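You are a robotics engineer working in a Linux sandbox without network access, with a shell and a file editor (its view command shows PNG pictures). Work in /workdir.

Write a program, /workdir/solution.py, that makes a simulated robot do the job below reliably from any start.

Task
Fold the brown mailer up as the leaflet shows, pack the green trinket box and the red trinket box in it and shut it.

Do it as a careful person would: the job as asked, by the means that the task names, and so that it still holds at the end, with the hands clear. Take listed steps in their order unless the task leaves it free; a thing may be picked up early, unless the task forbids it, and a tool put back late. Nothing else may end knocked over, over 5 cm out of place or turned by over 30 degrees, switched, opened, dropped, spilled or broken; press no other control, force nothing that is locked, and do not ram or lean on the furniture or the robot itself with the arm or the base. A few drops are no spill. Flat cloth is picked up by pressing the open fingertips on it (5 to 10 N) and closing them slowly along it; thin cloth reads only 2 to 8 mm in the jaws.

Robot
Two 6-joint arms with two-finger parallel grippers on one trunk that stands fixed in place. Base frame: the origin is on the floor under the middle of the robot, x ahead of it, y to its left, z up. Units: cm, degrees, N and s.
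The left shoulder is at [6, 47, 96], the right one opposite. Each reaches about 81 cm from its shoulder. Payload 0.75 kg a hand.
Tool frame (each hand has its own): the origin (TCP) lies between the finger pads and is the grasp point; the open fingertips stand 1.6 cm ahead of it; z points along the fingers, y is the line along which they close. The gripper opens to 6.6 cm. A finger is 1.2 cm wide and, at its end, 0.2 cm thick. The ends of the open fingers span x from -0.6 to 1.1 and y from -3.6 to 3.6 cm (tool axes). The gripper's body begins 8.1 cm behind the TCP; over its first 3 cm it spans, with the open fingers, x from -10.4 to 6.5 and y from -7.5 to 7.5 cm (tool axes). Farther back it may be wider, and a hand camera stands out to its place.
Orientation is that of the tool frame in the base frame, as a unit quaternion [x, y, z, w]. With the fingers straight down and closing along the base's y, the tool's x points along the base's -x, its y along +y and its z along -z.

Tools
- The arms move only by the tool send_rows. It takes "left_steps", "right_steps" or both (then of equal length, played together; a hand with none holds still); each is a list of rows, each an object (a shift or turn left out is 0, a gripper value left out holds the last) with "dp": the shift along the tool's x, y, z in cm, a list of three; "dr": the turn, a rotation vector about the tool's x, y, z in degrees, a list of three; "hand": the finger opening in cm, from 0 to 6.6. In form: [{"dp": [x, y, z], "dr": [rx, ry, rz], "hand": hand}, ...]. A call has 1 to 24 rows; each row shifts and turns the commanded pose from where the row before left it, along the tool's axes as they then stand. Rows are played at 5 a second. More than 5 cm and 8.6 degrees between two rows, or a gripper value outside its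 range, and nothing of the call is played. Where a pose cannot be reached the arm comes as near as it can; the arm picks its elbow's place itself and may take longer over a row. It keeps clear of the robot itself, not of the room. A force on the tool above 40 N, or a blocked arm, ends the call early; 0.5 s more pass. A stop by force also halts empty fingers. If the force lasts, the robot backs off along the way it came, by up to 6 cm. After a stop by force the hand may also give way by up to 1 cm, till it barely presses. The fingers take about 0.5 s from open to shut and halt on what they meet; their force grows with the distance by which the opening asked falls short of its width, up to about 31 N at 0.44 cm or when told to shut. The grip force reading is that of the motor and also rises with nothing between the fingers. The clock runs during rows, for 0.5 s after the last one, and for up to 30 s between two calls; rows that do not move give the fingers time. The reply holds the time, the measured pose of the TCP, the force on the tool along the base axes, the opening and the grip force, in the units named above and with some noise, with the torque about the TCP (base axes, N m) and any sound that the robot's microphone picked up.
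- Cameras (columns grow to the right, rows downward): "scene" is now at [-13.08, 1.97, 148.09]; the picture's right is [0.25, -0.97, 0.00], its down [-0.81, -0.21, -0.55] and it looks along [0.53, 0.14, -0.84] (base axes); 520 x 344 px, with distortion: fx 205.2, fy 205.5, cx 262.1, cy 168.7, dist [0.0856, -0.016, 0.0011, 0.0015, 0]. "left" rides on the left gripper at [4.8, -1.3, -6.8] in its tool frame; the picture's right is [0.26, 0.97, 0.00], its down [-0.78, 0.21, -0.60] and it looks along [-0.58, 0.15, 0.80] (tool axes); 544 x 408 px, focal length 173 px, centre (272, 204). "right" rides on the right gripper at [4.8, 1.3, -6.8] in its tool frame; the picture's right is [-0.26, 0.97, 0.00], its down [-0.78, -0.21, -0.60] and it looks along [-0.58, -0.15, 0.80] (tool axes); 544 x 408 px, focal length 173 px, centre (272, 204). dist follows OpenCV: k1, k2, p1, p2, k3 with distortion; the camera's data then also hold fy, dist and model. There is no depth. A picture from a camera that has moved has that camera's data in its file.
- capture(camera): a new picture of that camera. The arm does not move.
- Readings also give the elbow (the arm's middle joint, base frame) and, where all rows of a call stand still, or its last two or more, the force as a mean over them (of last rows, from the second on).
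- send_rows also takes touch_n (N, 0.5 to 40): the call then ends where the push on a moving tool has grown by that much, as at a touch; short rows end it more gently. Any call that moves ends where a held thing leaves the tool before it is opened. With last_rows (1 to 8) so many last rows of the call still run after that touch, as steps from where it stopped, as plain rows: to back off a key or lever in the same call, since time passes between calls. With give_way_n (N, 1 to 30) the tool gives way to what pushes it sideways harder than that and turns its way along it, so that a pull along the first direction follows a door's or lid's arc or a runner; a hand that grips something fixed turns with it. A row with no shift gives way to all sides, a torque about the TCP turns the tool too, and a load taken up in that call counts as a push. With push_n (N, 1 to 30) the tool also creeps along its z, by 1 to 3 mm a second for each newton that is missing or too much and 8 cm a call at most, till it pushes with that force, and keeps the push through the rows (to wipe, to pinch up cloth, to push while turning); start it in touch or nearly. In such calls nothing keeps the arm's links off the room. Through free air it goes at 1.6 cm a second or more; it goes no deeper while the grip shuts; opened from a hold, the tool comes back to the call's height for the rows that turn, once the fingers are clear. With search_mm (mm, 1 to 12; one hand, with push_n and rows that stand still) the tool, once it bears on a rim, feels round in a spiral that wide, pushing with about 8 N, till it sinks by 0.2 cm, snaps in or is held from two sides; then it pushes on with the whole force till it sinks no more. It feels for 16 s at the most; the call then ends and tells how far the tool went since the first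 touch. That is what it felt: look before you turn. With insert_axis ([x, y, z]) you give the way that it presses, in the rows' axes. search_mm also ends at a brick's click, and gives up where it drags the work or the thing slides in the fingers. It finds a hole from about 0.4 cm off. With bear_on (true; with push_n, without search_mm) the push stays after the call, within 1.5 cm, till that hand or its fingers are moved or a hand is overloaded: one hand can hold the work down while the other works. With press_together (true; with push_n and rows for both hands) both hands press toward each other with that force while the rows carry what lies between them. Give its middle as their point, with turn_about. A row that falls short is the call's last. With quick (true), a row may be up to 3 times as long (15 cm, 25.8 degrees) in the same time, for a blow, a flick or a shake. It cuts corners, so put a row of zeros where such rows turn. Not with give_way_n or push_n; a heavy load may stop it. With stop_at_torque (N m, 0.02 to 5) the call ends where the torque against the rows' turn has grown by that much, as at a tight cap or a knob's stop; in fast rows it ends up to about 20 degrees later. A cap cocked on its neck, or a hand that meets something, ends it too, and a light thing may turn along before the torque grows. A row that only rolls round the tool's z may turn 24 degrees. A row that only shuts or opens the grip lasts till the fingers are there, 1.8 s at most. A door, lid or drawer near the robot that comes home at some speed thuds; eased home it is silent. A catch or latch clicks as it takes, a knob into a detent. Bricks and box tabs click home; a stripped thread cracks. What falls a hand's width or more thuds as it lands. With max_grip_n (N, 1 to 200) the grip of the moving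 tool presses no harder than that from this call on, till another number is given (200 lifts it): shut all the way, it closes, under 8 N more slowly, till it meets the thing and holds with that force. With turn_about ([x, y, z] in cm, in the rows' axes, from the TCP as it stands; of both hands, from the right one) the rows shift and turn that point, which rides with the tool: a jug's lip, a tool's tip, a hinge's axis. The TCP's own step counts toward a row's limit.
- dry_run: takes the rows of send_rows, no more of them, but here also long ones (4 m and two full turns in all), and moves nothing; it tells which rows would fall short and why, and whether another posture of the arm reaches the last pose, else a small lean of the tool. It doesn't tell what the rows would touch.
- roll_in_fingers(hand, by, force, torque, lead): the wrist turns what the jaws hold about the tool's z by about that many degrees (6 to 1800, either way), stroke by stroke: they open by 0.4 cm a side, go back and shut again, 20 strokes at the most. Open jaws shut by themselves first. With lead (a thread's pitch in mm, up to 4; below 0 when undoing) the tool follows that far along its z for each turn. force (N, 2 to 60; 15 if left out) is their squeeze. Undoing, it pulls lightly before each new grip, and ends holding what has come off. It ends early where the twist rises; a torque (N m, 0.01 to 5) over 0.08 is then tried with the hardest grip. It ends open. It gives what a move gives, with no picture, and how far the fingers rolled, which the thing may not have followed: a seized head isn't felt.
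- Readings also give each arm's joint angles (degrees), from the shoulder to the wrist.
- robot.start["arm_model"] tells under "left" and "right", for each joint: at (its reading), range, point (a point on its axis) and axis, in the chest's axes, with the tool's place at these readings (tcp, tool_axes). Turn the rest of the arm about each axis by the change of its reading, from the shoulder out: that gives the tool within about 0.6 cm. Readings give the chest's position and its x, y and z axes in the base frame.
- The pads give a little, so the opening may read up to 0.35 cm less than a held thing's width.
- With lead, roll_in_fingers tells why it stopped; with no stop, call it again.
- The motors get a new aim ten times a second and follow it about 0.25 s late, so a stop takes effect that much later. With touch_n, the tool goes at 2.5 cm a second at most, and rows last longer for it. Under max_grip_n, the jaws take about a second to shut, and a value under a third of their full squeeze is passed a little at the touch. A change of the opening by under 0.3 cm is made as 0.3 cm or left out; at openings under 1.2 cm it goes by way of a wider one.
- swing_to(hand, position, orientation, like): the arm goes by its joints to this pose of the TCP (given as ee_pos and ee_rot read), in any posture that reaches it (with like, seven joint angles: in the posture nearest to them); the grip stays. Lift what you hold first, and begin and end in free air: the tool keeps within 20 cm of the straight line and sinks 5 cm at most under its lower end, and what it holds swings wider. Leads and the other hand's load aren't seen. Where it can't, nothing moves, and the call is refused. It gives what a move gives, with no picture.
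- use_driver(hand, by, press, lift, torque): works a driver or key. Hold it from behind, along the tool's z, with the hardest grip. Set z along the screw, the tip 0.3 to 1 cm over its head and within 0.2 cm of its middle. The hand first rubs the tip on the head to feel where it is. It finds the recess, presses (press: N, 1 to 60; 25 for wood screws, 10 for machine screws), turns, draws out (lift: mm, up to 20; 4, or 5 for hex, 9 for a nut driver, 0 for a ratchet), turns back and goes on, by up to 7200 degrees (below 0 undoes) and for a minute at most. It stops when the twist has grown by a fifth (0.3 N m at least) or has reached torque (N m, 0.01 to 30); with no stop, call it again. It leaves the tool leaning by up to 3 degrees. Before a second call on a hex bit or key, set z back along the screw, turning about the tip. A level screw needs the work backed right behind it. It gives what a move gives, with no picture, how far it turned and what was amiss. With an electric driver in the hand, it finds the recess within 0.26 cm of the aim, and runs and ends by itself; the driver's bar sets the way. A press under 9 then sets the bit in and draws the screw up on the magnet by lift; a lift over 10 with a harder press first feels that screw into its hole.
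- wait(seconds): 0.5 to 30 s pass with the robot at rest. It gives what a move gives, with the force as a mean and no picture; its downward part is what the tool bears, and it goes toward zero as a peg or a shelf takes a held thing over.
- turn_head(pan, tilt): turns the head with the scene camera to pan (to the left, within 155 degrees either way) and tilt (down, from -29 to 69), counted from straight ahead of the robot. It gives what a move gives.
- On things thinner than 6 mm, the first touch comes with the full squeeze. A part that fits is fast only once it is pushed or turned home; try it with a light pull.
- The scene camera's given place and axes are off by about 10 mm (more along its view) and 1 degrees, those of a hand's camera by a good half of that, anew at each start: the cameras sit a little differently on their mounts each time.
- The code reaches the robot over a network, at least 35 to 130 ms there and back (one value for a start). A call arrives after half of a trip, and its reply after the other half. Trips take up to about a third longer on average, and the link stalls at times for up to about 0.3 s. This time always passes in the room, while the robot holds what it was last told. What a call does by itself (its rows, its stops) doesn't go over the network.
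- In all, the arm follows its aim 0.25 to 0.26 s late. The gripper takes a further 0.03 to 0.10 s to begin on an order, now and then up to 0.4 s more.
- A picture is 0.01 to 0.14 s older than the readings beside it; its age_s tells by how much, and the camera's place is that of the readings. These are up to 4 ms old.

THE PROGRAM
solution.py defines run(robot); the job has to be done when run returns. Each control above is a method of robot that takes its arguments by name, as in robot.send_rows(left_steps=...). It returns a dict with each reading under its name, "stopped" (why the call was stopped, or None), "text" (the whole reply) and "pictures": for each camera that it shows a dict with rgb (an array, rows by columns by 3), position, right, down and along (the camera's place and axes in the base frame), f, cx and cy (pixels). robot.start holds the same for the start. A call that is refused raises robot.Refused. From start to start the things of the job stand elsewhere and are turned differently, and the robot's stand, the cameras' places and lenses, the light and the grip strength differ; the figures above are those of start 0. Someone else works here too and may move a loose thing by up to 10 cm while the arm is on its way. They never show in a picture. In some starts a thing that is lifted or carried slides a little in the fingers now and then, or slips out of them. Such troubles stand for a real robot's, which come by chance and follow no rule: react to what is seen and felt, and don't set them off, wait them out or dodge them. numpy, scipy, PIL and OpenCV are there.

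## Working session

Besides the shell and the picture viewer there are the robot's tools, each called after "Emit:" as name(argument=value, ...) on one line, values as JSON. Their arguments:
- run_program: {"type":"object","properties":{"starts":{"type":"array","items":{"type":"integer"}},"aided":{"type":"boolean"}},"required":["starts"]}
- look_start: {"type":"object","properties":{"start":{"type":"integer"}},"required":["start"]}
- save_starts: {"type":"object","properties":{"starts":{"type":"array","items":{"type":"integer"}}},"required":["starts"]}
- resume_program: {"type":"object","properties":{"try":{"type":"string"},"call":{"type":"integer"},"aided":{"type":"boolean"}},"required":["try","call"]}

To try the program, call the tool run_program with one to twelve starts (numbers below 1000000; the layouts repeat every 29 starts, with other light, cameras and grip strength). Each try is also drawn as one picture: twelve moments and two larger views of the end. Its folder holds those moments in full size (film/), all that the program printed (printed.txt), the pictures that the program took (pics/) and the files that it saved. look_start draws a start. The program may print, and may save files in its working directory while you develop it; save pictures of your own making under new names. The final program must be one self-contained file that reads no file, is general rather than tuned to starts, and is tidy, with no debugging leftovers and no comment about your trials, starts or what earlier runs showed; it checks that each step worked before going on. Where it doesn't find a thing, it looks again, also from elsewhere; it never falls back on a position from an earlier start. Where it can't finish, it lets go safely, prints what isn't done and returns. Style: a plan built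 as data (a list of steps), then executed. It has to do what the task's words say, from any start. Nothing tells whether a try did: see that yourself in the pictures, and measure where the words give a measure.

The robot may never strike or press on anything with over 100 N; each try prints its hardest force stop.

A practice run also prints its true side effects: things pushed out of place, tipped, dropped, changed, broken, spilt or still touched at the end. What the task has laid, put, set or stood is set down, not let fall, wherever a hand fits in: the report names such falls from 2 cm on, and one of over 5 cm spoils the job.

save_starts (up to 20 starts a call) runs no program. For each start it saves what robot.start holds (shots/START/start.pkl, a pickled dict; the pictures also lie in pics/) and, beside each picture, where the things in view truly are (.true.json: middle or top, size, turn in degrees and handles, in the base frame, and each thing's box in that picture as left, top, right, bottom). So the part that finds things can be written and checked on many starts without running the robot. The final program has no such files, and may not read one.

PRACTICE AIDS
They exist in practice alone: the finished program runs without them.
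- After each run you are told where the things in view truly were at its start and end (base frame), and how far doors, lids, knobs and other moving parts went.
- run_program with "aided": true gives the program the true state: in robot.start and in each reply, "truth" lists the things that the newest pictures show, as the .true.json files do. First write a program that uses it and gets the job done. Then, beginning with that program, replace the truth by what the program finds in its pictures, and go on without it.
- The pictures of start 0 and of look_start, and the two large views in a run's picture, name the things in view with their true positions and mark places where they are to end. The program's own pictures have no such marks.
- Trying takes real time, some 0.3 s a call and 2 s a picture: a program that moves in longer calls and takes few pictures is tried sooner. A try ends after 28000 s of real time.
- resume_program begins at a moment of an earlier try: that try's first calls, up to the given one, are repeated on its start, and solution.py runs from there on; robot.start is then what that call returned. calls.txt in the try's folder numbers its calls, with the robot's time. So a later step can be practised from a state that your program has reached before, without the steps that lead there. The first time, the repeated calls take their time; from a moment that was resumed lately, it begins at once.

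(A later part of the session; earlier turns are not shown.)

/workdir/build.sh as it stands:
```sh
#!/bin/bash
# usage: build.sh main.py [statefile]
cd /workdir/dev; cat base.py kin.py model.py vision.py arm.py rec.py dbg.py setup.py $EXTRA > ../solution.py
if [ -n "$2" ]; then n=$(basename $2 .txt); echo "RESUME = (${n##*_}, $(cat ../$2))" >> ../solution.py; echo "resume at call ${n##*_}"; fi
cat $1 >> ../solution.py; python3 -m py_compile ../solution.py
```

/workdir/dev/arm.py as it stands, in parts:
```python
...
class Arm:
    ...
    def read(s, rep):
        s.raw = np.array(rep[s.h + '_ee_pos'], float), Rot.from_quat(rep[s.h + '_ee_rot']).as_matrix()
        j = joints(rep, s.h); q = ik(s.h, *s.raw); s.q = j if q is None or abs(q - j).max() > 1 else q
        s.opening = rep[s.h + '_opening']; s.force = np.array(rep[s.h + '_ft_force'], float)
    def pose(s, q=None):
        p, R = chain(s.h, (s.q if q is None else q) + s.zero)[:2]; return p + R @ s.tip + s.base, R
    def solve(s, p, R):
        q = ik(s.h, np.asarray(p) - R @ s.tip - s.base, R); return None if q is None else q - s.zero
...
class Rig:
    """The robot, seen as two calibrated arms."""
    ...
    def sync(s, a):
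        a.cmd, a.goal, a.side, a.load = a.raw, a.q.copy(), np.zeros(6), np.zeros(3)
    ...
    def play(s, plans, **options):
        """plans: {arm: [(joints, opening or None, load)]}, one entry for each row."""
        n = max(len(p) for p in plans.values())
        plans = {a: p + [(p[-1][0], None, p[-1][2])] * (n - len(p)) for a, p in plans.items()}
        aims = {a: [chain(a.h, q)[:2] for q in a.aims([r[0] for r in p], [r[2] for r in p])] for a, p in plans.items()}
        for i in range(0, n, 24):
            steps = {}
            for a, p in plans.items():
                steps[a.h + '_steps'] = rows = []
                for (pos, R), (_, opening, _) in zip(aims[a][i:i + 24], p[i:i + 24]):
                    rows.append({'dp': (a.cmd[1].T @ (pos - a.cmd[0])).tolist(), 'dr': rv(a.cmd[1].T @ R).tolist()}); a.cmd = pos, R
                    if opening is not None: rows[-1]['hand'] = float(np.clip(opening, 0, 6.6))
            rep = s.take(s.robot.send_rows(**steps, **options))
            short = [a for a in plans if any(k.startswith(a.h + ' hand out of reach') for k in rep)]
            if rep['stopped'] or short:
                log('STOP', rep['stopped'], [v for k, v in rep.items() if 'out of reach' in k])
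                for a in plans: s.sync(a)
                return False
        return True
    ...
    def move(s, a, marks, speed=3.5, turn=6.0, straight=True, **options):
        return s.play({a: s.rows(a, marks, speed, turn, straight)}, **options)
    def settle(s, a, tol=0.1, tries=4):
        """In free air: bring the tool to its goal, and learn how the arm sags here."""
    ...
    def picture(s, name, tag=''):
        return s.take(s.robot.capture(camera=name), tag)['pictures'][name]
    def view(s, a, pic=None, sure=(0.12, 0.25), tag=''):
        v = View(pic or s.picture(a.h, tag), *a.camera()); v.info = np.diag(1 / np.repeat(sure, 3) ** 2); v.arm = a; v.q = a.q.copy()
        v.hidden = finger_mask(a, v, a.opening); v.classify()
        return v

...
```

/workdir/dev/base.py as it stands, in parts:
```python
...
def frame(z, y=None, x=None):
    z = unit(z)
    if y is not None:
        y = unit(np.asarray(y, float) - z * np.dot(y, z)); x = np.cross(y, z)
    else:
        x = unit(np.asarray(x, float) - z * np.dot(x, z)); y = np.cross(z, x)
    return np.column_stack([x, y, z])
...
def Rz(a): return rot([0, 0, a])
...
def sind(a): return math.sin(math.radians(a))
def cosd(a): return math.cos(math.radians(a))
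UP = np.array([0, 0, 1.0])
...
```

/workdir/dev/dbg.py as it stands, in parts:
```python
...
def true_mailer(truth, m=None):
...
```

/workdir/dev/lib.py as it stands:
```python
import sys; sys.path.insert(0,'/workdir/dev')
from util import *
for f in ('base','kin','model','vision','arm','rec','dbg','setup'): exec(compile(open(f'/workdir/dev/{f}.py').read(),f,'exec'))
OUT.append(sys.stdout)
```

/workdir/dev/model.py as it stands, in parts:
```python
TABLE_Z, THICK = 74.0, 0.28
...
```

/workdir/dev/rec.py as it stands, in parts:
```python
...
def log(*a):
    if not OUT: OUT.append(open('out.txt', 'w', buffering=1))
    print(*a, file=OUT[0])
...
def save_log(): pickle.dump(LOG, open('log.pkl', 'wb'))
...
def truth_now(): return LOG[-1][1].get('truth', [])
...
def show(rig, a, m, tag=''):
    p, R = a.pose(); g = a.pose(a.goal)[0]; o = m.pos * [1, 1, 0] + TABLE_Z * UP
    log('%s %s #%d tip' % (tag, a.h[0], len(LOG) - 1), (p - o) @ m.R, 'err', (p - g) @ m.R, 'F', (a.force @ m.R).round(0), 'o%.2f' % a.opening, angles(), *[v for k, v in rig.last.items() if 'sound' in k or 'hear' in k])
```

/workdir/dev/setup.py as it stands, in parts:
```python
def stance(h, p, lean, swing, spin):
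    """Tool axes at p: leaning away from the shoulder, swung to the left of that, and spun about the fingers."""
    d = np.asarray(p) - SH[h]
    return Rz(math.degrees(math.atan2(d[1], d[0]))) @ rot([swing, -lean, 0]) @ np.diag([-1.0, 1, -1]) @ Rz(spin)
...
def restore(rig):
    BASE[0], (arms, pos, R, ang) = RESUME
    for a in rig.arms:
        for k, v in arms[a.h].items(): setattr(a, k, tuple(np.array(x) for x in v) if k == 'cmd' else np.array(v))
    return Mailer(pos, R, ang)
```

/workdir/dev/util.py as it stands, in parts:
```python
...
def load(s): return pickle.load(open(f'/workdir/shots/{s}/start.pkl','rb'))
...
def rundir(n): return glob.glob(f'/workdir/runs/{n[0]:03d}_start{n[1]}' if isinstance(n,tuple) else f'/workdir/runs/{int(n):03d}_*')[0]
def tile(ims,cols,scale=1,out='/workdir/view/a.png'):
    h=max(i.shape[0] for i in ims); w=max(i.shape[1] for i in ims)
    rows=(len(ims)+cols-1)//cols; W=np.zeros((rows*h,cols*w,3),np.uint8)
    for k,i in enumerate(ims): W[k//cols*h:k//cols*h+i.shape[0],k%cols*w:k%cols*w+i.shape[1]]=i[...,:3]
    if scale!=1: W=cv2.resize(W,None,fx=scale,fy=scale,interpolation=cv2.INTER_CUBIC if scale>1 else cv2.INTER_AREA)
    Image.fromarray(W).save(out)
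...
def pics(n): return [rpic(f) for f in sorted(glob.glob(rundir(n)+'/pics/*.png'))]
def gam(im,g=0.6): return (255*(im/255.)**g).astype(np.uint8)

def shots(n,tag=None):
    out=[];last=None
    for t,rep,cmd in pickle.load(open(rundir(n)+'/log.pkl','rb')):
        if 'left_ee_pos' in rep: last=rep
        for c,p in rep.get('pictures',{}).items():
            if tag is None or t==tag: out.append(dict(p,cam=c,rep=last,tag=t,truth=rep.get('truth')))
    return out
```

View /workdir/start0/pics/000_scene.png

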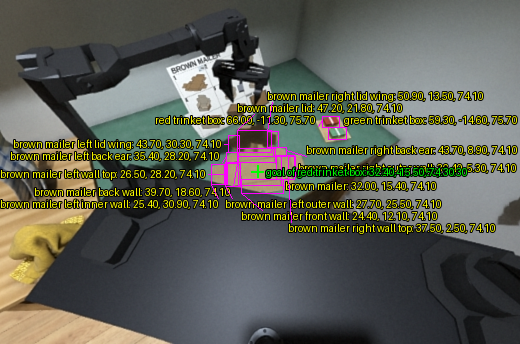

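```bash
cd /workdir; cat runs/007_start4/out.txt; cat runs/007_start4/calls.txt | tail -5; ls runs/007_start4 view; python3 -c "
import json
T=json.load(open('shots/4/pics/000_scene.true.json'))
for t in T['things']: print(t)
print({k:v for k,v in T.items() if k!='things'})
"
```

```text
 | [36.84 13.6  74.14] -76.2
swing right [-0.49  0.06  0.6   0.3  -0.06 -0.55]
swing left [ 0.04  0.39  0.97 -0.04 -0.06  0.04]
free left [ 0.19  0.88  0.79 -0.04  0.02  0.33] [-1.  1.  1.  1. -1. -1.]
free left [-0.32  0.5   0.07 -0.21  0.03  0.07] [ 1. -1.  1. -1. -1.  1.]
free left [ 0.24  0.05 -0.18 -0.5   0.25 -0.11] [-1.  1. -1.  1.  1. -1.]
free left [-0.01 -0.04 -0.1   0.18 -0.42 -0.1 ] [ 1. -1.  1.  1. -1. -1.]
free left [ 0.19  0.09  0.06  0.22 -0.03 -0.44] [-1.  1. -1. -1.  1.  1.]
free left [ 0.14  0.15 -0.13  0.3   0.22 -0.09] [ 1.  1. -1. -1.  1.  1.]
mount left [ 0.83 -0.15 -0.58  0.42 -0.43 -0.02] 0.0658865640247624
free right [ 0.19  0.36  2.41  0.15 -0.62 -0.05] [ 1.  1. -1.  1. -1. -1.]
free right [-0.38  1.18 -1.92  0.4   0.33 -0.49] [ 1.  1.  1. -1. -1.  1.]
free right [ 0.47  0.46 -0.06 -1.08  0.16  0.84] [-1.  1. -1.  1.  1.  1.]
free right [-0.18  0.83  0.37  0.29 -0.12  0.53] [ 1. -1.  1. -1. -1. -1.]
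free right [ 0.16 -0.1  -0.56  0.2  -0.13 -0.17] [-1. -1. -1.  1.  1. -1.]
free right [-0.14 -0.44  0.36  0.55 -0.14 -0.05] [ 1.  1. -1. -1.  1. -1.]
mount right [ 0.02  0.67  0.13 -0.08 -0.37  0.09] 0.06796991165199591
cal [1.8 1.1 1.6 1.1 1.4 1.2 0.4 0.9 0.7 1.2 0.8 1.2] [194, 160, 233, 125, 156, 183, 183, 151, 174, 168, 155, 165]
cal [1.7 1.1 1.6 1.1 1.4 1.2 0.4 0.8 0.7 1.2 0.7 1.2] [193, 160, 232, 124, 157, 183, 184, 151, 175, 167, 152, 164]
cal [1.7 1.1 1.6 1.1 1.3 1.2 0.5 0.8 0.7 1.2 0.7 1.3] [193, 160, 232, 124, 155, 182, 190, 150, 174, 166, 152, 165]
cal  | [36.06 13.56 74.14] -75.3 [-1.09 -0.16 -0.05  2.79  2.66  2.36  0.   -0.04 -0.01 -0.01  0.02 -0.  ] [ 1.71  0.52 -0.11 -4.19  0.49 -0.72 -0.    0.04  0.01 -0.01  0.02 -0.01]
[np.int64(6), np.int64(6)]
 | [36.8, 13.6, 74.1] -76.0 t0
31 54.3 s send_rows
32 55.1 s send_rows
33 55.1 s capture
34 58.3 s send_rows
35 58.4 s capture
runs/007_start4:
calls.txt
film
film.png
log.pkl
out.txt
pics
printed.txt
solution.py
state_cal_35.txt

view:
a.png
l0.png
m0.png
m12.png
m24.png
s0.png
{'name': 'brown mailer', 'centre': [36.8, 13.6, 74.1], 'size': [16.6, 11.3, 0.3], 'yaw': -76.0, 'tilt': 0, 'foot_top_z': [74.0, 74.3], 'box': [187, 141, 230, 173]}
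{'name': 'green trinket box', 'centre': [57.3, -11.4, 75.7], 'size': [4.4, 6.4, 2.3], 'yaw': 76.0, 'tilt': 0, 'foot_top_z': [74.6, 76.9], 'box': [250, 108, 259, 121]}
{'name': 'brown mailer inside', 'top': [37.2, 13.7, 74.3], 'size': [12.2, 8.6], 'yaw': -76.0}
{'name': 'red trinket box', 'centre': [59.2, -4.3, 75.7], 'size': [4.4, 6.4, 2.3], 'yaw': 76.0, 'tilt': 0, 'foot_top_z': [74.6, 76.9], 'box': [235, 107, 245, 120]}
{'name': 'brown mailer front wall', 'centre': [28.8, 11.6, 74.1], 'moves': 'turns', 'axis': [-0.24, 0.97, 0.0], 'pivot': [31.3, 12.2, 74.1], 'now': 0.0, 'shut_open': [90.0, 0.0], 'box': [194, 160, 234, 183]}
{'name': 'brown mailer left front ear', 'centre': [26.4, 21.8, 74.1], 'handles': [[26.3, 23.8, 74.1]], 'moves': 'turns', 'axis': [0.97, 0.24, 0.0], 'pivot': [26.8, 19.3, 74.1], 'now': -0.0, 'shut_open': [90.0, 0.0], 'box': [183, 173, 198, 185]}
{'name': 'brown mailer left outer wall', 'centre': [34.2, 24.3, 74.1], 'moves': 'turns', 'axis': [0.97, 0.24, 0.0], 'pivot': [34.8, 21.7, 74.1], 'now': -0.0, 'shut_open': [90.0, 0.0], 'box': [175, 153, 194, 178]}
{'name': 'brown mailer left wall top', 'centre': [33.5, 27.2, 74.1], 'moves': 'turns', 'axis': [0.97, 0.24, 0.0], 'pivot': [33.6, 26.8, 74.1], 'now': 0.0, 'shut_open': [90.0, 0.0], 'box': [174, 158, 182, 178]}
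{'name': 'brown mailer left inner wall', 'centre': [32.8, 30.0, 74.1], 'handles': [[32.4, 31.8, 74.1]], 'moves': 'turns', 'axis': [0.97, 0.24, 0.0], 'pivot': [33.4, 27.5, 74.1], 'now': 0.0, 'shut_open': [90.0, 0.0], 'box': [162, 158, 180, 182]}
{'name': 'brown mailer back wall', 'centre': [44.9, 15.6, 74.1], 'moves': 'turns', 'axis': [0.24, -0.97, 0.0], 'pivot': [42.3, 14.9, 74.1], 'now': -0.0, 'shut_open': [90.0, 0.0], 'box': [185, 133, 221, 153]}
{'name': 'brown mailer left back ear', 'centre': [42.3, 25.7, 74.1], 'handles': [[41.4, 27.5, 74.1]], 'moves': 'turns', 'axis': [0.97, 0.24, 0.0], 'pivot': [43.1, 23.3, 74.1], 'now': 0.0, 'shut_open': [90.0, 0.0], 'box': [174, 145, 188, 156]}
{'name': 'brown mailer right front ear', 'centre': [31.4, 1.5, 74.1], 'handles': [[32.2, -0.4, 74.1]], 'moves': 'turns', 'axis': [-0.97, -0.24, 0.0], 'pivot': [30.6, 3.8, 74.1], 'now': -0.0, 'shut_open': [90.0, 0.0], 'box': [230, 157, 243, 169]}
{'name': 'brown mailer right outer wall', 'centre': [39.5, 2.9, 74.1], 'moves': 'turns', 'axis': [-0.97, -0.24, 0.0], 'pivot': [38.8, 5.5, 74.1], 'now': -0.0, 'shut_open': [90.0, 0.0], 'box': [223, 138, 241, 159]}
{'name': 'brown mailer right wall top', 'centre': [40.2, 0.0, 74.1], 'moves': 'turns', 'axis': [-0.97, -0.24, 0.0], 'pivot': [40.1, 0.3, 74.1], 'now': 0.0, 'shut_open': [90.0, 0.0], 'box': [233, 138, 242, 155]}
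{'name': 'brown mailer right back ear', 'centre': [47.3, 5.4, 74.1], 'handles': [[47.3, 3.4, 74.1]], 'moves': 'turns', 'axis': [-0.97, -0.24, 0.0], 'pivot': [46.9, 7.8, 74.1], 'now': 0.0, 'shut_open': [90.0, 0.0], 'box': [218, 132, 231, 142]}
{'name': 'brown mailer lid', 'centre': [52.8, 17.5, 74.1], 'moves': 'turns', 'axis': [0.24, -0.97, 0.0], 'pivot': [47.5, 16.2, 74.1], 'now': -0.0, 'shut_open': [90.0, 0.0], 'box': [181, 118, 216, 144]}
{'time_s': 0.0}
```

```bash
cd /workdir; python3 -c "
exec(open('/workdir/dev/lib.py').read())
P=pics(7); print([p['name'] for p in P])
s=load(4)
tile([gam(s['pictures']['scene']['rgb'][20:250,100:380].repeat(2,0).repeat(2,1))]+[gam(P[i]['rgb']) for i in (3,4,9)],2)
"
```

```text
['000_left', '000_right', '000_scene', '007_left', '011_left', '013_left', '016_left', '018_left', '021_left', '026_right', '030_right', '033_right', '037_right', '040_right', '043_right']
```

View /workdir/view/a.png

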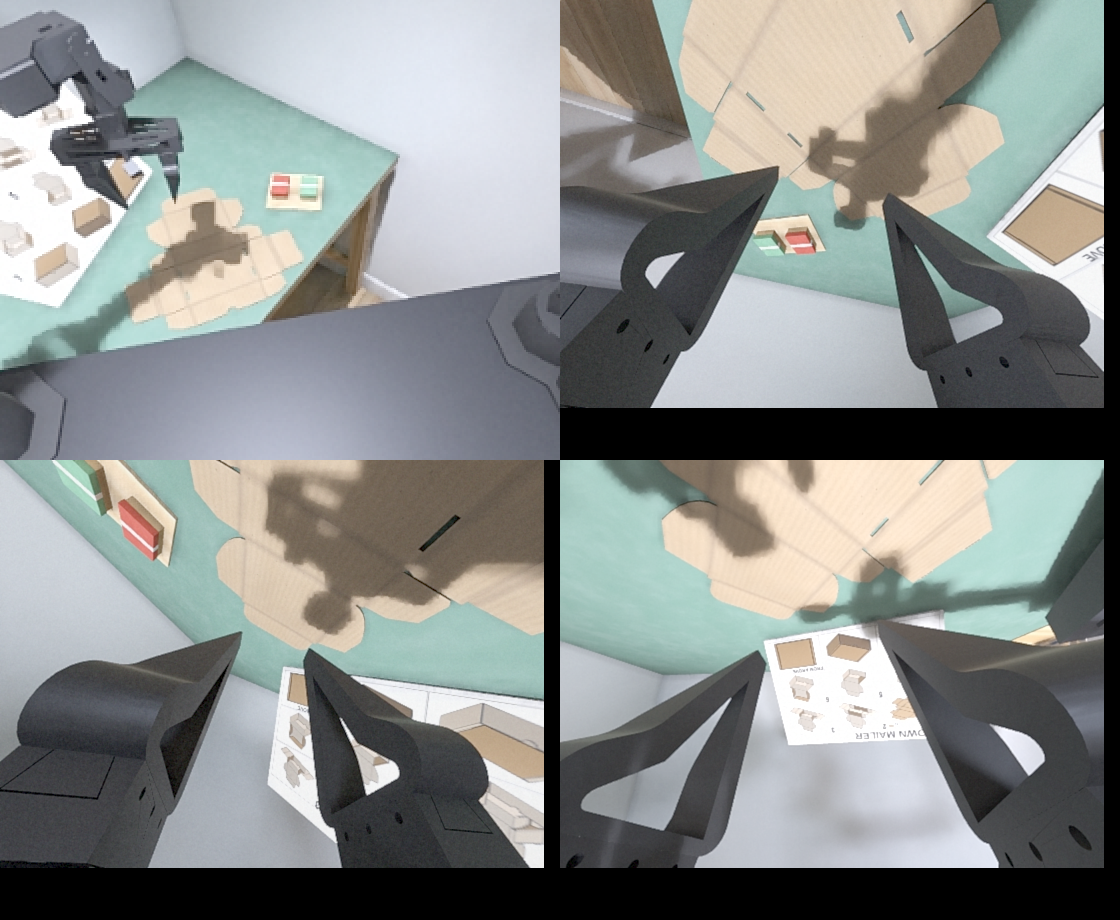

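```bash
cd /workdir; cat > dev/e6.py <<'EOF'
def run(robot):
    try:
        rig = Rig(robot); m = restore(rig); L, Rr = rig.arms
        o = m.pos * [1, 1, 0] + TABLE_Z * UP
        P = lambda x, y, z: o + m.R @ [x, y, z]
        D = lambda x, y, z: m.R @ np.array([x, y, z], float)
        # holder
        p = P(-3, 0, THICK); R = stance('right', p, 35, 0, 0)
        rig.move(Rr, [(p + 3 * UP, R, 0.0)], straight=False); rig.settle(Rr); show(rig, Rr, m, 'above')
        rig.move(Rr, [(p + 0.8 * UP, R)], speed=1); rig.settle(Rr); show(rig, Rr, m, 'near')
        rig.move(Rr, [(p + 0.2 * UP, R, None, -8 * UP)], speed=0.5); show(rig, Rr, m, 'press')
        for al, op, N in ((60, 3.0, 3.0), (45, 3.0, 3.0), (80, 3.0, 3.0)):
            R = frame(D(cosd(al), 0, -sind(al)), y=D(1, 0, 0))
            if abs(L.solve(P(-20, 0, 1), R)[5]) > 120: R = R @ Rz(180)
            sg = -np.sign(R[:, 1] @ D(1, 0, 0)); off = -R @ [0, sg * (op / 2 + 0.17), 0]
            rig.move(L, [(P(-21, 0, 4) + off, R, op)], straight=False); rig.settle(L); show(rig, L, m, 'above %d' % al); log(L.q, off @ m.R)
            rig.move(L, [(P(-20.6, 0, 0.8) + off, R)], speed=1); rig.settle(L); show(rig, L, m, 'near')
            rig.view(L, tag='near')
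            for z in (0.4, 0.2, 0, -0.2):
                rig.move(L, [(P(-20.6, 0, z) + off, R)], speed=1); show(rig, L, m, 'z%.1f' % z)
            rig.move(L, [(P(-19.6, 0, -0.1) + off, R, None, D(1, 0, 0))], speed=0.4); show(rig, L, m, 'slide')
            rig.move(L, [(P(-19.6, 0, -0.1) + off, R, None, D(N, 0, 0))], speed=0.4); show(rig, L, m, 'push')
            rig.view(L, tag='push')
            for a in (3, 6, 12, 20, 30, 45):
                rig.move(L, [(P(-14.3 - 5.3 * cosd(a), 0, 5.3 * sind(a)) + off, R, None, D(N * cosd(a), 0, -N * sind(a)))], speed=0.4); show(rig, L, m, 'arc%d' % a)
            rig.view(L, tag='lifted'); rig.picture('scene', 'lifted'); show(rig, Rr, m)
            rig.move(L, [(P(-22, 0, 4) + off, R)], speed=1); show(rig, L, m, 'back')
            if abs(true_mailer(truth_now())['li']) > 5: break
    finally:
        save_log()
EOF
./build.sh e6.py runs/007_start4/state_cal_35.txt
```

```text
resume at call 35
```

Emit:
resume_program(try="007_start4", call=35, aided=true)

```text
start 4: the program ran to its end; ended at 141 s after 81 calls; force stops 1, the hardest at 47 N; side effects: parcel is still touched; picture: runs/008_start4/film.png
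truly, at the start (base frame, cm): brown mailer middle [36.8, 13.6, 74.1], turned -76.0 degrees; green trinket box middle [57.3, -11.4, 75.7], turned 76.0 degrees; brown mailer inside top [37.2, 13.7, 74.3], turned -76.0 degrees; red trinket box middle [59.2, -4.3, 75.7], turned 76.0 degrees; brown mailer front wall middle [28.8, 11.6, 74.1], turned to 0.0 degrees (shut 90.0, open 0.0); brown mailer left front ear middle [26.4, 21.8, 74.1], turned to -0.0 degrees (shut 90.0, open 0.0); brown mailer left outer wall middle [34.2, 24.3, 74.1], turned to -0.0 degrees (shut 90.0, open 0.0); brown mailer left wall top middle [33.5, 27.2, 74.1], turned to 0.0 degrees (shut 90.0, open 0.0); brown mailer left inner wall middle [32.8, 30.0, 74.1], turned to 0.0 degrees (shut 90.0, open 0.0); brown mailer back wall middle [44.9, 15.6, 74.1], turned to -0.0 degrees (shut 90.0, open 0.0); brown mailer left back ear middle [42.3, 25.7, 74.1], turned to 0.0 degrees (shut 90.0, open 0.0); brown mailer right front ear middle [31.4, 1.5, 74.1], turned to -0.0 degrees (shut 90.0, open 0.0); brown mailer right outer wall middle [39.5, 2.9, 74.1], turned to -0.0 degrees (shut 90.0, open 0.0); brown mailer right wall top middle [40.2, 0.0, 74.1], turned to 0.0 degrees (shut 90.0, open 0.0); brown mailer right back ear middle [47.3, 5.4, 74.1], turned to 0.0 degrees (shut 90.0, open 0.0); brown mailer lid middle [52.8, 17.5, 74.1], turned to -0.0 degrees (shut 90.0, open 0.0)
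truly, at the end (base frame, cm): brown mailer middle [37.1, 12.9, 74.1], turned -76.0 degrees; green trinket box middle [57.3, -11.4, 75.7], turned 76.0 degrees; brown mailer inside top [37.5, 13.0, 74.3], turned -76.0 degrees; red trinket box middle [59.2, -4.3, 75.7], turned 76.0 degrees; brown mailer left inner wall middle [33.1, 29.3, 74.2], turned to -0.0 degrees (shut 90.0, open 0.0); brown mailer left outer wall middle [34.5, 23.6, 74.2], turned to 0.1 degrees (shut 90.0, open 0.0); brown mailer front wall middle [29.1, 10.9, 74.2], turned to 0.1 degrees (shut 90.0, open 0.0); brown mailer left wall top middle [33.8, 26.5, 74.2], turned to -0.0 degrees (shut 90.0, open 0.0); brown mailer back wall middle [45.2, 14.9, 74.2], turned to 0.0 degrees (shut 90.0, open 0.0); brown mailer left front ear middle [26.7, 21.1, 74.2], turned to 0.0 degrees (shut 90.0, open 0.0); brown mailer left back ear middle [42.6, 25.0, 74.2], turned to 0.0 degrees (shut 90.0, open 0.0); brown mailer right outer wall middle [39.8, 2.2, 74.2], turned to 0.0 degrees (shut 90.0, open 0.0); brown mailer right front ear middle [31.7, 0.8, 74.2], turned to -0.0 degrees (shut 90.0, open 0.0); brown mailer right back ear middle [47.6, 4.7, 74.2], turned to 0.0 degrees (shut 90.0, open 0.0); brown mailer lid middle [53.1, 16.9, 74.2], turned to -0.0 degrees (shut 90.0, open 0.0); brown mailer left lid wing middle [51.0, 25.8, 74.2], turned to 0.0 degrees (shut 90.0, open 0.0)
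truly, parts that move: brown mailer front wall turns from 90 (shut) to 0 (open) degrees: 0 at the start, 0 to 0.1 on the way, 0.1 at the end; brown mailer left front ear turns from 90 (shut) to 0 (open) degrees: -0 at the start, -0 to -0 on the way, 0 at the end; brown mailer left outer wall turns from 90 (shut) to 0 (open) degrees: -0 at the start, -0 to 0.1 on the way, 0.1 at the end; brown mailer left wall top turns from 90 (shut) to 0 (open) degrees: 0 at the start, 0 to 0 on the way, -0 at the end; brown mailer left inner wall turns from 90 (shut) to 0 (open) degrees: 0 at the start, 0 to 0 on the way, -0 at the end; brown mailer back wall turns from 90 (shut) to 0 (open) degrees: -0 at the start, -0 to -0 on the way, 0 at the end; brown mailer left back ear turns from 90 (shut) to 0 (open) degrees: 0 at the start, 0 to 0 on the way, 0 at the end; brown mailer right front ear turns from 90 (shut) to 0 (open) degrees: -0 at the start, -0 to -0 on the way, -0 at the end
```

```bash
cd /workdir; cat runs/008_start4/out.txt; python3 -c "
exec(open('/workdir/dev/lib.py').read())
S=shots(8); print([s['tag'] for s in S])
tile([gam(s['rgb']) for s in S[:4]],2)
"
```

```text
above r #2 tip [-3.01  0.    3.28] err [-0.01  0.    0.  ] F [-1. -0. -1.] o0.00  | [36.8, 13.6, 74.1] -76.0 t0
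near r #7 tip [-2.98 -0.06  0.8 ] err [ 0.02 -0.06 -0.28] F [-5.  4. -2.] o0.00  | [36.8, 13.6, 74.1] -76.0 t0
press r #8 tip [-2.88 -0.15  0.63] err [ 0.12 -0.15  0.15] F [-4.  3. 10.] o0.00  | [36.8, 13.6, 74.1] -76.0 t0
above 60 l #12 tip [-19.6    0.03   4.91] err [-0.04  0.03  0.07] F [ 0. -3.  1.] o2.99  | [36.8, 13.6, 74.1] -76.0 t0
[ 11.65   8.24 147.69  67.17  26.16 138.92] [1.45 0.   0.84]
near l #17 tip [-19.12   0.06   1.72] err [0.03 0.06 0.09] F [ 1.  2. -2.] o2.99  | [36.8, 13.6, 74.1] -76.0 t0
z0.4 l #19 tip [-19.23  -0.02   1.18] err [-0.08 -0.02 -0.06] F [ 1. -1.  2.] o2.99  | [36.8, 13.6, 74.1] -76.0 t0
z0.2 l #20 tip [-19.32  -0.06   1.  ] err [-0.17 -0.06 -0.03] F [-4. -4. 10.] o2.99  | [36.8, 13.6, 74.1] -76.0 t0
z0.0 l #21 tip [-19.32  -0.04   0.99] err [-0.17 -0.04  0.16] F [-9. -6. 20.] o2.99  | [36.8, 13.6, 74.1] -76.0 t0
z-0.2 l #22 tip [-19.33  -0.03   0.99] err [-0.18 -0.03  0.35] F [-12. -10.  27.] o2.96  | [36.8, 13.5, 74.1] -76.0 t0
STOP stopped in row 3 (left hand): the force on the tool passed its limit at 47 N (the readings are from after the stop); the commanded pose is now the measured one []
slide l #23 tip [-19.32  -0.01   1.01] err [0. 0. 0.] F [-3. -1.  6.] o2.96  | [36.8, 13.6, 74.1] -76.0 t0
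push l #24 tip [-17.73   0.45   1.27] err [0.42 0.45 0.54] F [-6. -2.  7.] o3.02  | [37.0, 13.3, 74.1] -76.0 t0
arc3 l #26 tip [-17.38   0.48   1.78] err [0.76 0.48 0.66] F [ 0.  3. -3.] o2.99  | [37.1, 13.2, 74.1] -76.0 t0
arc6 l #27 tip [-17.35   0.49   2.  ] err [0.78 0.49 0.61] F [ 1.  3. -3.] o2.99  | [37.1, 13.2, 74.1] -76.0 t0
arc12 l #28 tip [-17.36   0.41   2.54] err [0.68 0.41 0.6 ] F [-0.  1. -3.] o2.99  | [37.0, 13.2, 74.1] -76.0 t0
arc20 l #29 tip [-17.29   0.3    3.21] err [0.54 0.3  0.56] F [-1.  0. -4.] o2.99  | [37.0, 13.2, 74.1] -76.0 t0
arc30 l #30 tip [-16.92   0.23   4.14] err [0.52 0.23 0.66] F [-1.  1. -2.] o2.99  | [37.0, 13.2, 74.1] -76.0 t0
arc45 l #31 tip [-16.34   0.2    5.02] err [0.26 0.2  0.43] F [-1.  0. -3.] o2.99  | [37.0, 13.2, 74.1] -76.0 t0
 r #33 tip [-2.84 -0.03  0.7 ] err [ 0.16 -0.03  0.22] F [-2.  2. -0.] o0.00  | [37.0, 13.2, 74.1] -76.0 t0
back l #34 tip [-20.32   0.16   5.28] err [0.24 0.16 0.44] F [ 1.  3. -1.] o2.99  | [37.0, 13.2, 74.1] -76.0 t0
above 45 l #37 tip [-19.78   0.09   5.18] err [ 0.04  0.09 -0.  ] F [-0. -3.  1.] o2.99  | [37.0, 13.2, 74.1] -76.0 t0
[ -0.07  15.25 150.79  86.13  40.95 108.1 ] [ 1.18 -0.    1.18]
STOP None ["row 4 (row 4: the arm would meet the robot's body; short by 0.8 cm and 0.0 degrees)"]
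near l #38 tip [-19.7    0.27   2.84] err [0. 0. 0.] F [-2. -2.  2.] o2.99  | [37.0, 13.2, 74.1] -76.0 t0
STOP None ["row 1 (row 1: the arm would meet the robot's body; short by 0.7 cm and 0.0 degrees)"]
z0.4 l #40 tip [-19.65   0.32   2.76] err [0. 0. 0.] F [-1. -2.  3.] o2.99  | [37.0, 13.2, 74.1] -76.0 t0
STOP None ["row 1 (row 1: the arm would meet the robot's body; short by 0.8 cm and 0.0 degrees)"]
z0.2 l #41 tip [-19.64   0.34   2.76] err [0. 0. 0.] F [-2. -1.  2.] o2.99  | [37.0, 13.2, 74.1] -76.0 t0
STOP None ["row 1 (row 1: the arm would meet the robot's body; short by 0.9 cm and 0.0 degrees)"]
z0.0 l #42 tip [-19.64   0.35   2.76] err [0. 0. 0.] F [-2. -2.  3.] o2.99  | [37.0, 13.2, 74.1] -76.0 t0
STOP None ["row 1 (row 1: the arm would meet the robot's body; short by 0.9 cm and 0.0 degrees)"]
z-0.2 l #43 tip [-19.63   0.36   2.76] err [0. 0. 0.] F [-1. -1.  2.] o2.99  | [37.0, 13.2, 74.1] -76.0 t0
STOP None ["row 1 (row 1: the arm would meet the robot's body; short by 0.5 cm and 0.0 degrees)"]
slide l #44 tip [-19.62   0.37   2.76] err [0. 0. 0.] F [-0. -1.  2.] o2.99  | [37.0, 13.2, 74.1] -76.0 t0
STOP None ["row 3 (row 3: the arm would meet the robot's body; short by 0.4 cm and 0.0 degrees)"]
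push l #45 tip [-19.4    0.59   2.28] err [0. 0. 0.] F [-1. -1.  2.] o2.99  | [37.0, 13.2, 74.1] -76.0 t0
STOP None ["row 1 (row 1: the arm would meet the robot's body; short by 0.3 cm and 0.0 degrees)"]
arc3 l #47 tip [-19.39   0.61   2.28] err [0. 0. 0.] F [-1. -2.  2.] o2.99  | [37.0, 13.2, 74.1] -76.0 t0
STOP None ["row 2 (row 2: the arm would meet the robot's body; short by 0.4 cm and 0.0 degrees)"]
arc6 l #48 tip [-19.33   0.62   2.25] err [0. 0. 0.] F [-2. -2.  4.] o2.99  | [37.0, 13.2, 74.1] -76.0 t0
arc12 l #49 tip [-17.98  -0.06   2.46] err [ 0.33 -0.06  0.18] F [-0. -0. -2.] o2.99  | [37.0, 13.2, 74.1] -76.0 t0
arc20 l #50 tip [-17.77  -0.01   3.13] err [ 0.33 -0.01  0.14] F [-0.  1. -4.] o2.99  | [37.0, 13.2, 74.1] -76.0 t0
arc30 l #51 tip [-17.49  -0.01   3.9 ] err [ 0.22 -0.01  0.07] F [ 0.  2. -4.] o2.99  | [37.0, 13.2, 74.1] -76.0 t0
arc45 l #52 tip [-16.75   0.19   4.88] err [ 0.12  0.19 -0.05] F [-2.  0. -3.] o2.99  | [37.0, 13.2, 74.1] -76.0 t0
 r #54 tip [-2.84 -0.05  0.7 ] err [ 0.16 -0.05  0.22] F [-0.  2.  1.] o0.00  | [37.0, 13.2, 74.1] -76.0 t0
back l #55 tip [-20.78   0.37   5.1 ] err [ 0.04  0.37 -0.08] F [ 1.  3. -3.] o2.99  | [37.0, 13.2, 74.1] -76.0 t0
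above 80 l #61 tip [-19.37   0.01   4.38] err [-0.01  0.01  0.09] F [ 2.  1. -2.] o2.99  | [37.0, 13.2, 74.1] -76.0 t0
[ 25.03   9.04 138.26  14.66  24.89  21.12] [1.64 0.   0.29]
near l #64 tip [-18.88   0.01   1.12] err [0.08 0.01 0.03] F [-3. -2.  1.] o2.99  | [37.0, 13.2, 74.1] -76.0 t0
z0.4 l #66 tip [-18.84  -0.02   0.71] err [ 0.11 -0.02  0.02] F [-2. -2.  2.] o2.99  | [37.0, 13.2, 74.1] -76.0 t0
z0.2 l #67 tip [-18.75   0.04   0.53] err [0.21 0.04 0.04] F [-1. -1.  2.] o2.99  | [37.0, 13.2, 74.1] -76.0 t0
z0.0 l #68 tip [-18.75   0.06   0.43] err [0.21 0.06 0.14] F [-4. -3.  8.] o3.04  | [37.0, 13.2, 74.1] -76.0 t0
z-0.2 l #69 tip [-18.73   0.08   0.42] err [0.23 0.08 0.33] F [-7. -5. 18.] o3.07  | [37.0, 13.2, 74.1] -76.0 t0
slide l #70 tip [-18.65   0.12   0.39] err [-0.7   0.12  0.2 ] F [-18.  -6.  24.] o3.17  | [37.0, 13.2, 74.1] -76.0 t0
push l #71 tip [-18.57   0.13   0.42] err [-0.62  0.13  0.23] F [-22.  -6.  26.] o3.28  | [37.0, 13.2, 74.1] -76.0 t0
arc3 l #73 tip [-17.29  -0.01   0.66] err [ 0.66 -0.01  0.1 ] F [-1. -0. -3.] o3.02  | [37.1, 12.9, 74.1] -76.0 t0
arc6 l #74 tip [-17.18   0.01   0.96] err [0.75 0.01 0.12] F [-1. -0. -3.] o2.99  | [37.1, 12.9, 74.1] -76.0 t0
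arc12 l #75 tip [-17.11   0.05   1.54] err [0.73 0.05 0.15] F [-2.  0. -2.] o2.99  | [37.1, 12.9, 74.1] -76.0 t0
arc20 l #76 tip [-16.93   0.01   2.24] err [0.7  0.01 0.14] F [-0. -0. -3.] o2.99  | [37.1, 12.9, 74.1] -76.0 t0
arc30 l #77 tip [-16.61  -0.12   3.03] err [ 0.64 -0.12  0.09] F [-0.  1. -3.] o2.99  | [37.1, 12.9, 74.1] -76.0 t0
arc45 l #78 tip [-15.9   -0.25   4.  ] err [ 0.51 -0.25 -0.03] F [-1. -0. -4.] o2.99  | [37.1, 12.9, 74.1] -76.0 t0
 r #80 tip [-2.85 -0.06  0.7 ] err [ 0.15 -0.06  0.22] F [-0. -0. -0.] o0.00  | [37.1, 12.9, 74.1] -76.0 t0
back l #81 tip [-19.92   0.01   4.41] err [0.44 0.01 0.12] F [ 3.  3. -2.] o2.99  | [37.1, 12.9, 74.1] -76.0 t0
['', 'near', 'push', 'lifted', 'lifted', 'near', 'push', 'lifted', 'lifted', 'near', 'push', 'lifted', 'lifted']
```

View /workdir/view/a.png

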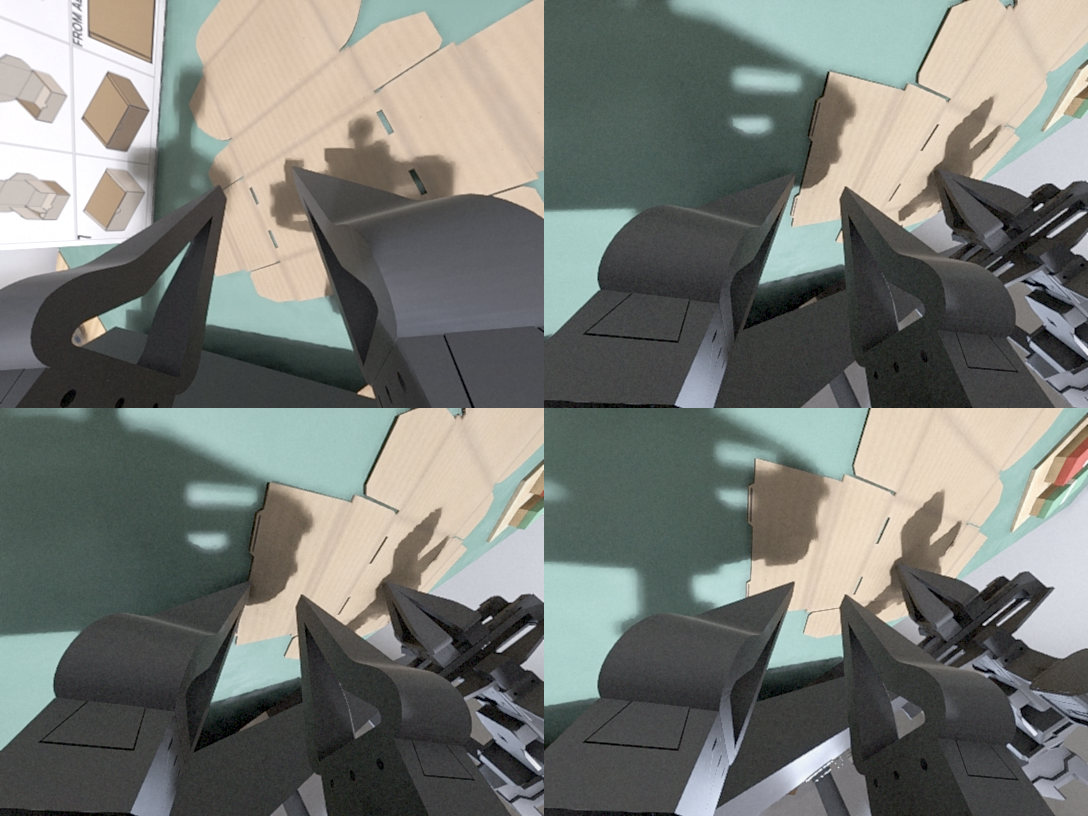

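```bash
cd /workdir; python3 -c "
exec(open('/workdir/dev/lib.py').read())
G=pickle.load(open(rundir(8)+'/log.pkl','rb'))
for i,(t,r,s) in enumerate(G[:35]):
    if 'right_ee_pos' in r: print(i,r['clock'],r['right_ee_pos'],r['right_ft_force'],r['right_joint angles'])
print([k for k in G[23][1]])
print(G[38][1].keys())
"
```

```text
0 58.4 [36.64, 14.13, 85.95] [1.7, 3.4, 1.2] [70.4, 62.4, 0.0, 32.9, -29.0, 59.7, -92.2]
1 63.4 [36.15, 15.51, 78.98] [4.8, 9.0, -3.1] [63.5, 62.4, 0.0, 45.9, 4.2, 36.4, 0.5]
2 64.1 [36.28, 15.65, 79.4] [-0.6, 1.3, -1.4] [63.5, 62.3, 0.0, 45.3, 4.0, 36.8, 0.8]
3 65.3 [36.39, 15.74, 77.9] [-4.2, -7.8, 2.5] [63.5, 63.9, 0.0, 45.2, 4.2, 34.7, 0.7]
4 66.1 [36.39, 15.66, 77.37] [-0.9, -0.7, 1.2] [63.5, 64.3, 0.0, 45.5, 4.2, 34.1, 0.6]
5 66.8 [36.34, 15.56, 76.96] [-4.1, -5.8, 1.4] [63.5, 64.8, 0.0, 45.2, 4.2, 34.5, 0.5]
6 67.6 [36.48, 15.55, 76.91] [1.5, 3.9, -1.6] [63.4, 64.8, 0.0, 45.2, 3.6, 34.1, 0.9]
7 68.4 [36.29, 15.6, 76.92] [2.2, 5.7, -1.8] [63.4, 64.8, 0.0, 45.2, 4.6, 34.3, 0.4]
8 69.4 [36.22, 15.49, 76.74] [1.7, 4.4, 9.5] [63.5, 64.9, 0.0, 45.3, 3.9, 34.6, 0.5]
9 74.8 [36.22, 15.49, 76.73] [-0.1, -0.9, 10.9] [63.6, 64.9, 0.0, 45.3, 3.9, 34.6, 0.5]
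10 78.9 [36.22, 15.49, 76.73] [-1.7, 0.4, 10.8] [63.5, 64.9, 0.0, 45.2, 3.9, 34.6, 0.5]
11 79.7 [36.22, 15.49, 76.73] [-0.8, 0.8, 11.0] [63.5, 64.9, 0.0, 45.2, 3.9, 34.6, 0.5]
12 80.4 [36.22, 15.49, 76.73] [-0.1, 0.6, 10.5] [63.5, 64.9, 0.0, 45.2, 3.9, 34.6, 0.5]
13 81.8 [36.22, 15.49, 76.73] [-0.2, 0.4, 12.3] [63.5, 64.9, 0.0, 45.2, 3.9, 34.6, 0.5]
14 82.5 [36.22, 15.49, 76.73] [-0.2, 0.7, 10.7] [63.5, 64.9, 0.0, 45.2, 3.9, 34.6, 0.5]
15 83.4 [36.22, 15.49, 76.73] [-0.5, -0.5, 11.2] [63.5, 64.9, 0.0, 45.2, 3.9, 34.6, 0.5]
16 84.2 [36.22, 15.49, 76.73] [-0.9, 0.5, 11.9] [63.5, 64.9, 0.0, 45.2, 3.9, 34.6, 0.5]
17 84.9 [36.22, 15.49, 76.73] [-0.3, 0.7, 11.2] [63.5, 64.9, 0.0, 45.2, 3.9, 34.6, 0.5]
19 86.0 [36.22, 15.49, 76.73] [-0.2, -0.1, 12.1] [63.5, 64.9, 0.0, 45.2, 3.9, 34.6, 0.5]
20 86.8 [36.23, 15.49, 76.73] [-0.2, 1.7, 10.4] [63.5, 64.9, 0.0, 45.2, 3.9, 34.6, 0.5]
21 87.6 [36.24, 15.48, 76.72] [1.0, 2.3, 10.8] [63.5, 64.9, 0.0, 45.2, 3.9, 34.6, 0.5]
22 88.3 [36.25, 15.47, 76.71] [-0.3, 2.3, 10.2] [63.5, 64.9, 0.0, 45.2, 3.9, 34.6, 0.5]
23 89.6 [36.26, 15.48, 76.77] [0.3, 0.7, 1.9] [63.5, 64.8, 0.0, 45.3, 4.0, 34.5, 0.5]
24 91.0 [36.33, 15.49, 76.8] [0.5, 2.0, 0.7] [63.4, 64.8, 0.0, 45.3, 4.0, 34.5, 0.5]
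26 91.8 [36.34, 15.48, 76.81] [0.8, 1.5, 0.5] [63.4, 64.8, 0.0, 45.3, 4.0, 34.5, 0.5]
27 92.6 [36.34, 15.48, 76.81] [0.3, 1.7, 1.3] [63.4, 64.8, 0.0, 45.3, 4.0, 34.5, 0.5]
28 93.5 [36.34, 15.48, 76.81] [1.1, 2.0, 0.3] [63.4, 64.8, 0.0, 45.3, 4.0, 34.5, 0.5]
29 94.5 [36.34, 15.48, 76.81] [1.6, 2.4, 0.2] [63.4, 64.8, 0.0, 45.3, 4.0, 34.5, 0.5]
30 95.7 [36.34, 15.48, 76.81] [1.0, 1.1, 0.8] [63.4, 64.8, 0.0, 45.3, 4.0, 34.5, 0.5]
31 97.0 [36.34, 15.48, 76.81] [1.5, 2.4, -0.4] [63.4, 64.8, 0.0, 45.3, 4.0, 34.5, 0.5]
34 98.5 [36.34, 15.48, 76.81] [0.4, 1.3, 0.7] [63.4, 64.8, 0.0, 45.3, 4.0, 34.5, 0.5]
['stopped', 'clock', 'left_ee_pos', 'left_ee_rot', 'left_ft_force', 'left_moment', 'left_opening', 'left_grip_force', 'left_joint angles', 'left_elbow', 'right_ee_pos', 'right_ee_rot', 'right_ft_force', 'right_moment', 'right_opening', 'right_grip_force', 'right_joint angles', 'right_elbow', "left joints allow a turn about the tool's z of", 'chest position', 'chest axes', 'head pan, tilt', 'stops so far', 'stopped in row 3 (left hand)', 'truth', 'pictures']
dict_keys(['stopped', 'clock', 'left_ee_pos', 'left_ee_rot', 'left_ft_force', 'left_moment', 'left_opening', 'left_grip_force', 'left_joint angles', 'left_elbow', 'left hand out of reach, approached as far as the arm can', 'right_ee_pos', 'right_ee_rot', 'right_ft_force', 'right_moment', 'right_opening', 'right_grip_force', 'right_joint angles', 'right_elbow', "left joints allow a turn about the tool's z of", 'chest position', 'chest axes', 'head pan, tilt', 'stops so far', 'truth', 'pictures'])
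```

```bash
cd /workdir; python3 - <<'EOF'
s=open('dev/arm.py').read()
s=s.replace("for a in plans: s.sync(a)","for a in s.arms if rep['stopped'] else short: s.sync(a)")
open('dev/arm.py','w').write(s)
EOF
cat > dev/e7.py <<'EOF'
def run(robot):
    try:
        rig = Rig(robot); m = restore(rig); L, Rr = rig.arms
        o = m.pos * [1, 1, 0] + TABLE_Z * UP
        P = lambda x, y, z: o + m.R @ [x, y, z]
        D = lambda x, y, z: m.R @ np.array([x, y, z], float)
        # holder
        p = P(-3, 0, THICK); R = stance('right', p, 35, 0, 0)
        rig.move(Rr, [(p + 3 * UP, R, 0.0)], straight=False); rig.settle(Rr)
        rig.move(Rr, [(p + 0.8 * UP, R)], speed=1)
        rig.move(Rr, [(p + 0.3 * UP, R, None, -14 * UP)], speed=0.5); show(rig, Rr, m, 'press')
        for al, op, N in ((90, 4.0, 4.0), (70, 4.0, 4.0), (90, 4.0, 7.0)):
            R = frame(D(cosd(al), 0, -sind(al)), y=D(1, 0, 0))
            if al == 90: R = frame(D(cosd(83), 0, -sind(83)), y=D(1, 0, 0))
            if abs(L.solve(P(-20, 0, 1), R)[5]) > 120: R = R @ Rz(180)
            sg = -np.sign(R[:, 1] @ D(1, 0, 0)); off = -R @ [0, sg * (op / 2 + 0.17), 0]
            e = -19.57 + (np.array(truth_now()[0]['centre']) - [36.8, 13.6, 74.1]) @ D(1, 0, 0); log('edge', e, truth_now()[0]['name'])
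            rig.move(L, [(P(e - 0.7, 0, 3) + off, R, op)], straight=False); rig.settle(L)
            rig.move(L, [(P(e - 0.6, 0, 0.7) + off, R)], speed=1); rig.settle(L); show(rig, L, m, 'near %d' % al); log(off @ m.R)
            rig.move(L, [(P(e - 0.6, 0, 0.1) + off, R, None, -3 * UP)], speed=0.3); show(rig, L, m, 'land')
            z0 = (L.pose()[0] - off - o)[2]; log('z0', z0)
            rig.view(L, tag='near')
            rig.move(L, [(P(e - 0.6, 0, z0 + 0.03) + off, R)], speed=0.3); show(rig, L, m, 'unload')
            rig.move(L, [(P(e - 0.2, 0, z0 + 0.03) + off, R, None, D(1, 0, 0))], speed=0.2); show(rig, L, m, 'slide')
            rig.move(L, [(P(e - 0.2, 0, z0 + 0.03) + off, R, None, D(N, 0, 0))], speed=0.4); show(rig, L, m, 'push')
            rig.view(L, tag='push')
            for a in (2, 4, 7, 12, 20, 30, 45):
                rig.move(L, [(P(e - 0.2 + 5.3 - 5.3 * cosd(a), 0, z0 + 5.3 * sind(a)) + off, R, None, D(N * cosd(a), 0, -N * sind(a)))], speed=0.4); show(rig, L, m, 'arc%d' % a)
            rig.view(L, tag='lifted'); show(rig, Rr, m)
            rig.move(L, [(P(-22, 0, 4) + off, R)], speed=1); show(rig, L, m, 'back')
            if abs(true_mailer(truth_now())['li']) > 5: break
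    finally:
        save_log()
EOF
./build.sh e7.py runs/007_start4/state_cal_35.txt
```

```text
resume at call 35
```

Emit:
resume_program(try="007_start4", call=35, aided=true)

```text
start 4: the program ran to its end; ended at 122 s after 68 calls; force stops 0; side effects: parcel is still touched; picture: runs/009_start4/film.png
truly, at the start (base frame, cm): brown mailer middle [36.8, 13.6, 74.1], turned -76.0 degrees; green trinket box middle [57.3, -11.4, 75.7], turned 76.0 degrees; brown mailer inside top [37.2, 13.7, 74.3], turned -76.0 degrees; red trinket box middle [59.2, -4.3, 75.7], turned 76.0 degrees; brown mailer front wall middle [28.8, 11.6, 74.1], turned to 0.0 degrees (shut 90.0, open 0.0); brown mailer left front ear middle [26.4, 21.8, 74.1], turned to -0.0 degrees (shut 90.0, open 0.0); brown mailer left outer wall middle [34.2, 24.3, 74.1], turned to -0.0 degrees (shut 90.0, open 0.0); brown mailer left wall top middle [33.5, 27.2, 74.1], turned to 0.0 degrees (shut 90.0, open 0.0); brown mailer left inner wall middle [32.8, 30.0, 74.1], turned to 0.0 degrees (shut 90.0, open 0.0); brown mailer back wall middle [44.9, 15.6, 74.1], turned to -0.0 degrees (shut 90.0, open 0.0); brown mailer left back ear middle [42.3, 25.7, 74.1], turned to 0.0 degrees (shut 90.0, open 0.0); brown mailer right front ear middle [31.4, 1.5, 74.1], turned to -0.0 degrees (shut 90.0, open 0.0); brown mailer right outer wall middle [39.5, 2.9, 74.1], turned to -0.0 degrees (shut 90.0, open 0.0); brown mailer right wall top middle [40.2, 0.0, 74.1], turned to 0.0 degrees (shut 90.0, open 0.0); brown mailer right back ear middle [47.3, 5.4, 74.1], turned to 0.0 degrees (shut 90.0, open 0.0); brown mailer lid middle [52.8, 17.5, 74.1], turned to -0.0 degrees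 (shut 90.0, open 0.0)
truly, at the end (base frame, cm): brown mailer middle [37.1, 13.1, 74.1], turned -76.0 degrees; green trinket box middle [57.3, -11.4, 75.7], turned 76.0 degrees; brown mailer inside top [37.4, 13.2, 74.3], turned -76.0 degrees; red trinket box middle [59.2, -4.3, 75.7], turned 76.0 degrees; brown mailer left inner wall middle [32.9, 29.5, 74.6], turned to 1.3 degrees (shut 90.0, open 0.0); brown mailer front wall middle [29.0, 11.1, 74.2], turned to 0.3 degrees (shut 90.0, open 0.0); brown mailer left wall top middle [33.6, 26.6, 74.2], turned to 6.5 degrees (shut 90.0, open 0.0); brown mailer left outer wall middle [34.4, 23.7, 74.2], turned to 0.4 degrees (shut 90.0, open 0.0); brown mailer back wall middle [45.1, 15.1, 74.2], turned to 0.1 degrees (shut 90.0, open 0.0); brown mailer left front ear middle [26.6, 21.2, 74.2], turned to 0.1 degrees (shut 90.0, open 0.0); brown mailer left back ear middle [42.4, 25.2, 74.2], turned to 0.1 degrees (shut 90.0, open 0.0); brown mailer right outer wall middle [39.7, 2.4, 74.2], turned to 0.1 degrees (shut 90.0, open 0.0); brown mailer right front ear middle [31.7, 0.9, 74.2], turned to 0.1 degrees (shut 90.0, open 0.0); brown mailer right back ear middle [47.5, 4.9, 74.2], turned to 0.1 degrees (shut 90.0, open 0.0); brown mailer lid middle [53.0, 17.1, 74.2], turned to -0.0 degrees (shut 90.0, open 0.0); brown mailer left lid wing middle [50.9, 26.0, 74.2], turned to -0.0 degrees (shut 90.0, open 0.0)
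truly, parts that move: brown mailer front wall turns from 90 (shut) to 0 (open) degrees: 0 at the start, 0 to 0.3 on the way, 0.3 at the end; brown mailer left front ear turns from 90 (shut) to 0 (open) degrees: -0 at the start, -0 to 0.1 on the way, 0.1 at the end; brown mailer left outer wall turns from 90 (shut) to 0 (open) degrees: -0 at the start, -0 to 4.6 on the way, 0.4 at the end; brown mailer left wall top turns from 90 (shut) to 0 (open) degrees: 0 at the start, -0.8 to 26 on the way, 6.5 at the end; brown mailer left inner wall turns from 90 (shut) to 0 (open) degrees: 0 at the start, -0.7 to 16.8 on the way, 1.3 at the end; brown mailer back wall turns from 90 (shut) to 0 (open) degrees: -0 at the start, -0 to 0.1 on the way, 0.1 at the end; brown mailer left back ear turns from 90 (shut) to 0 (open) degrees: 0 at the start, 0 to 0.1 on the way, 0.1 at the end; brown mailer right front ear turns from 90 (shut) to 0 (open) degrees: -0 at the start, -0 to 0.1 on the way, 0.1 at the end
```

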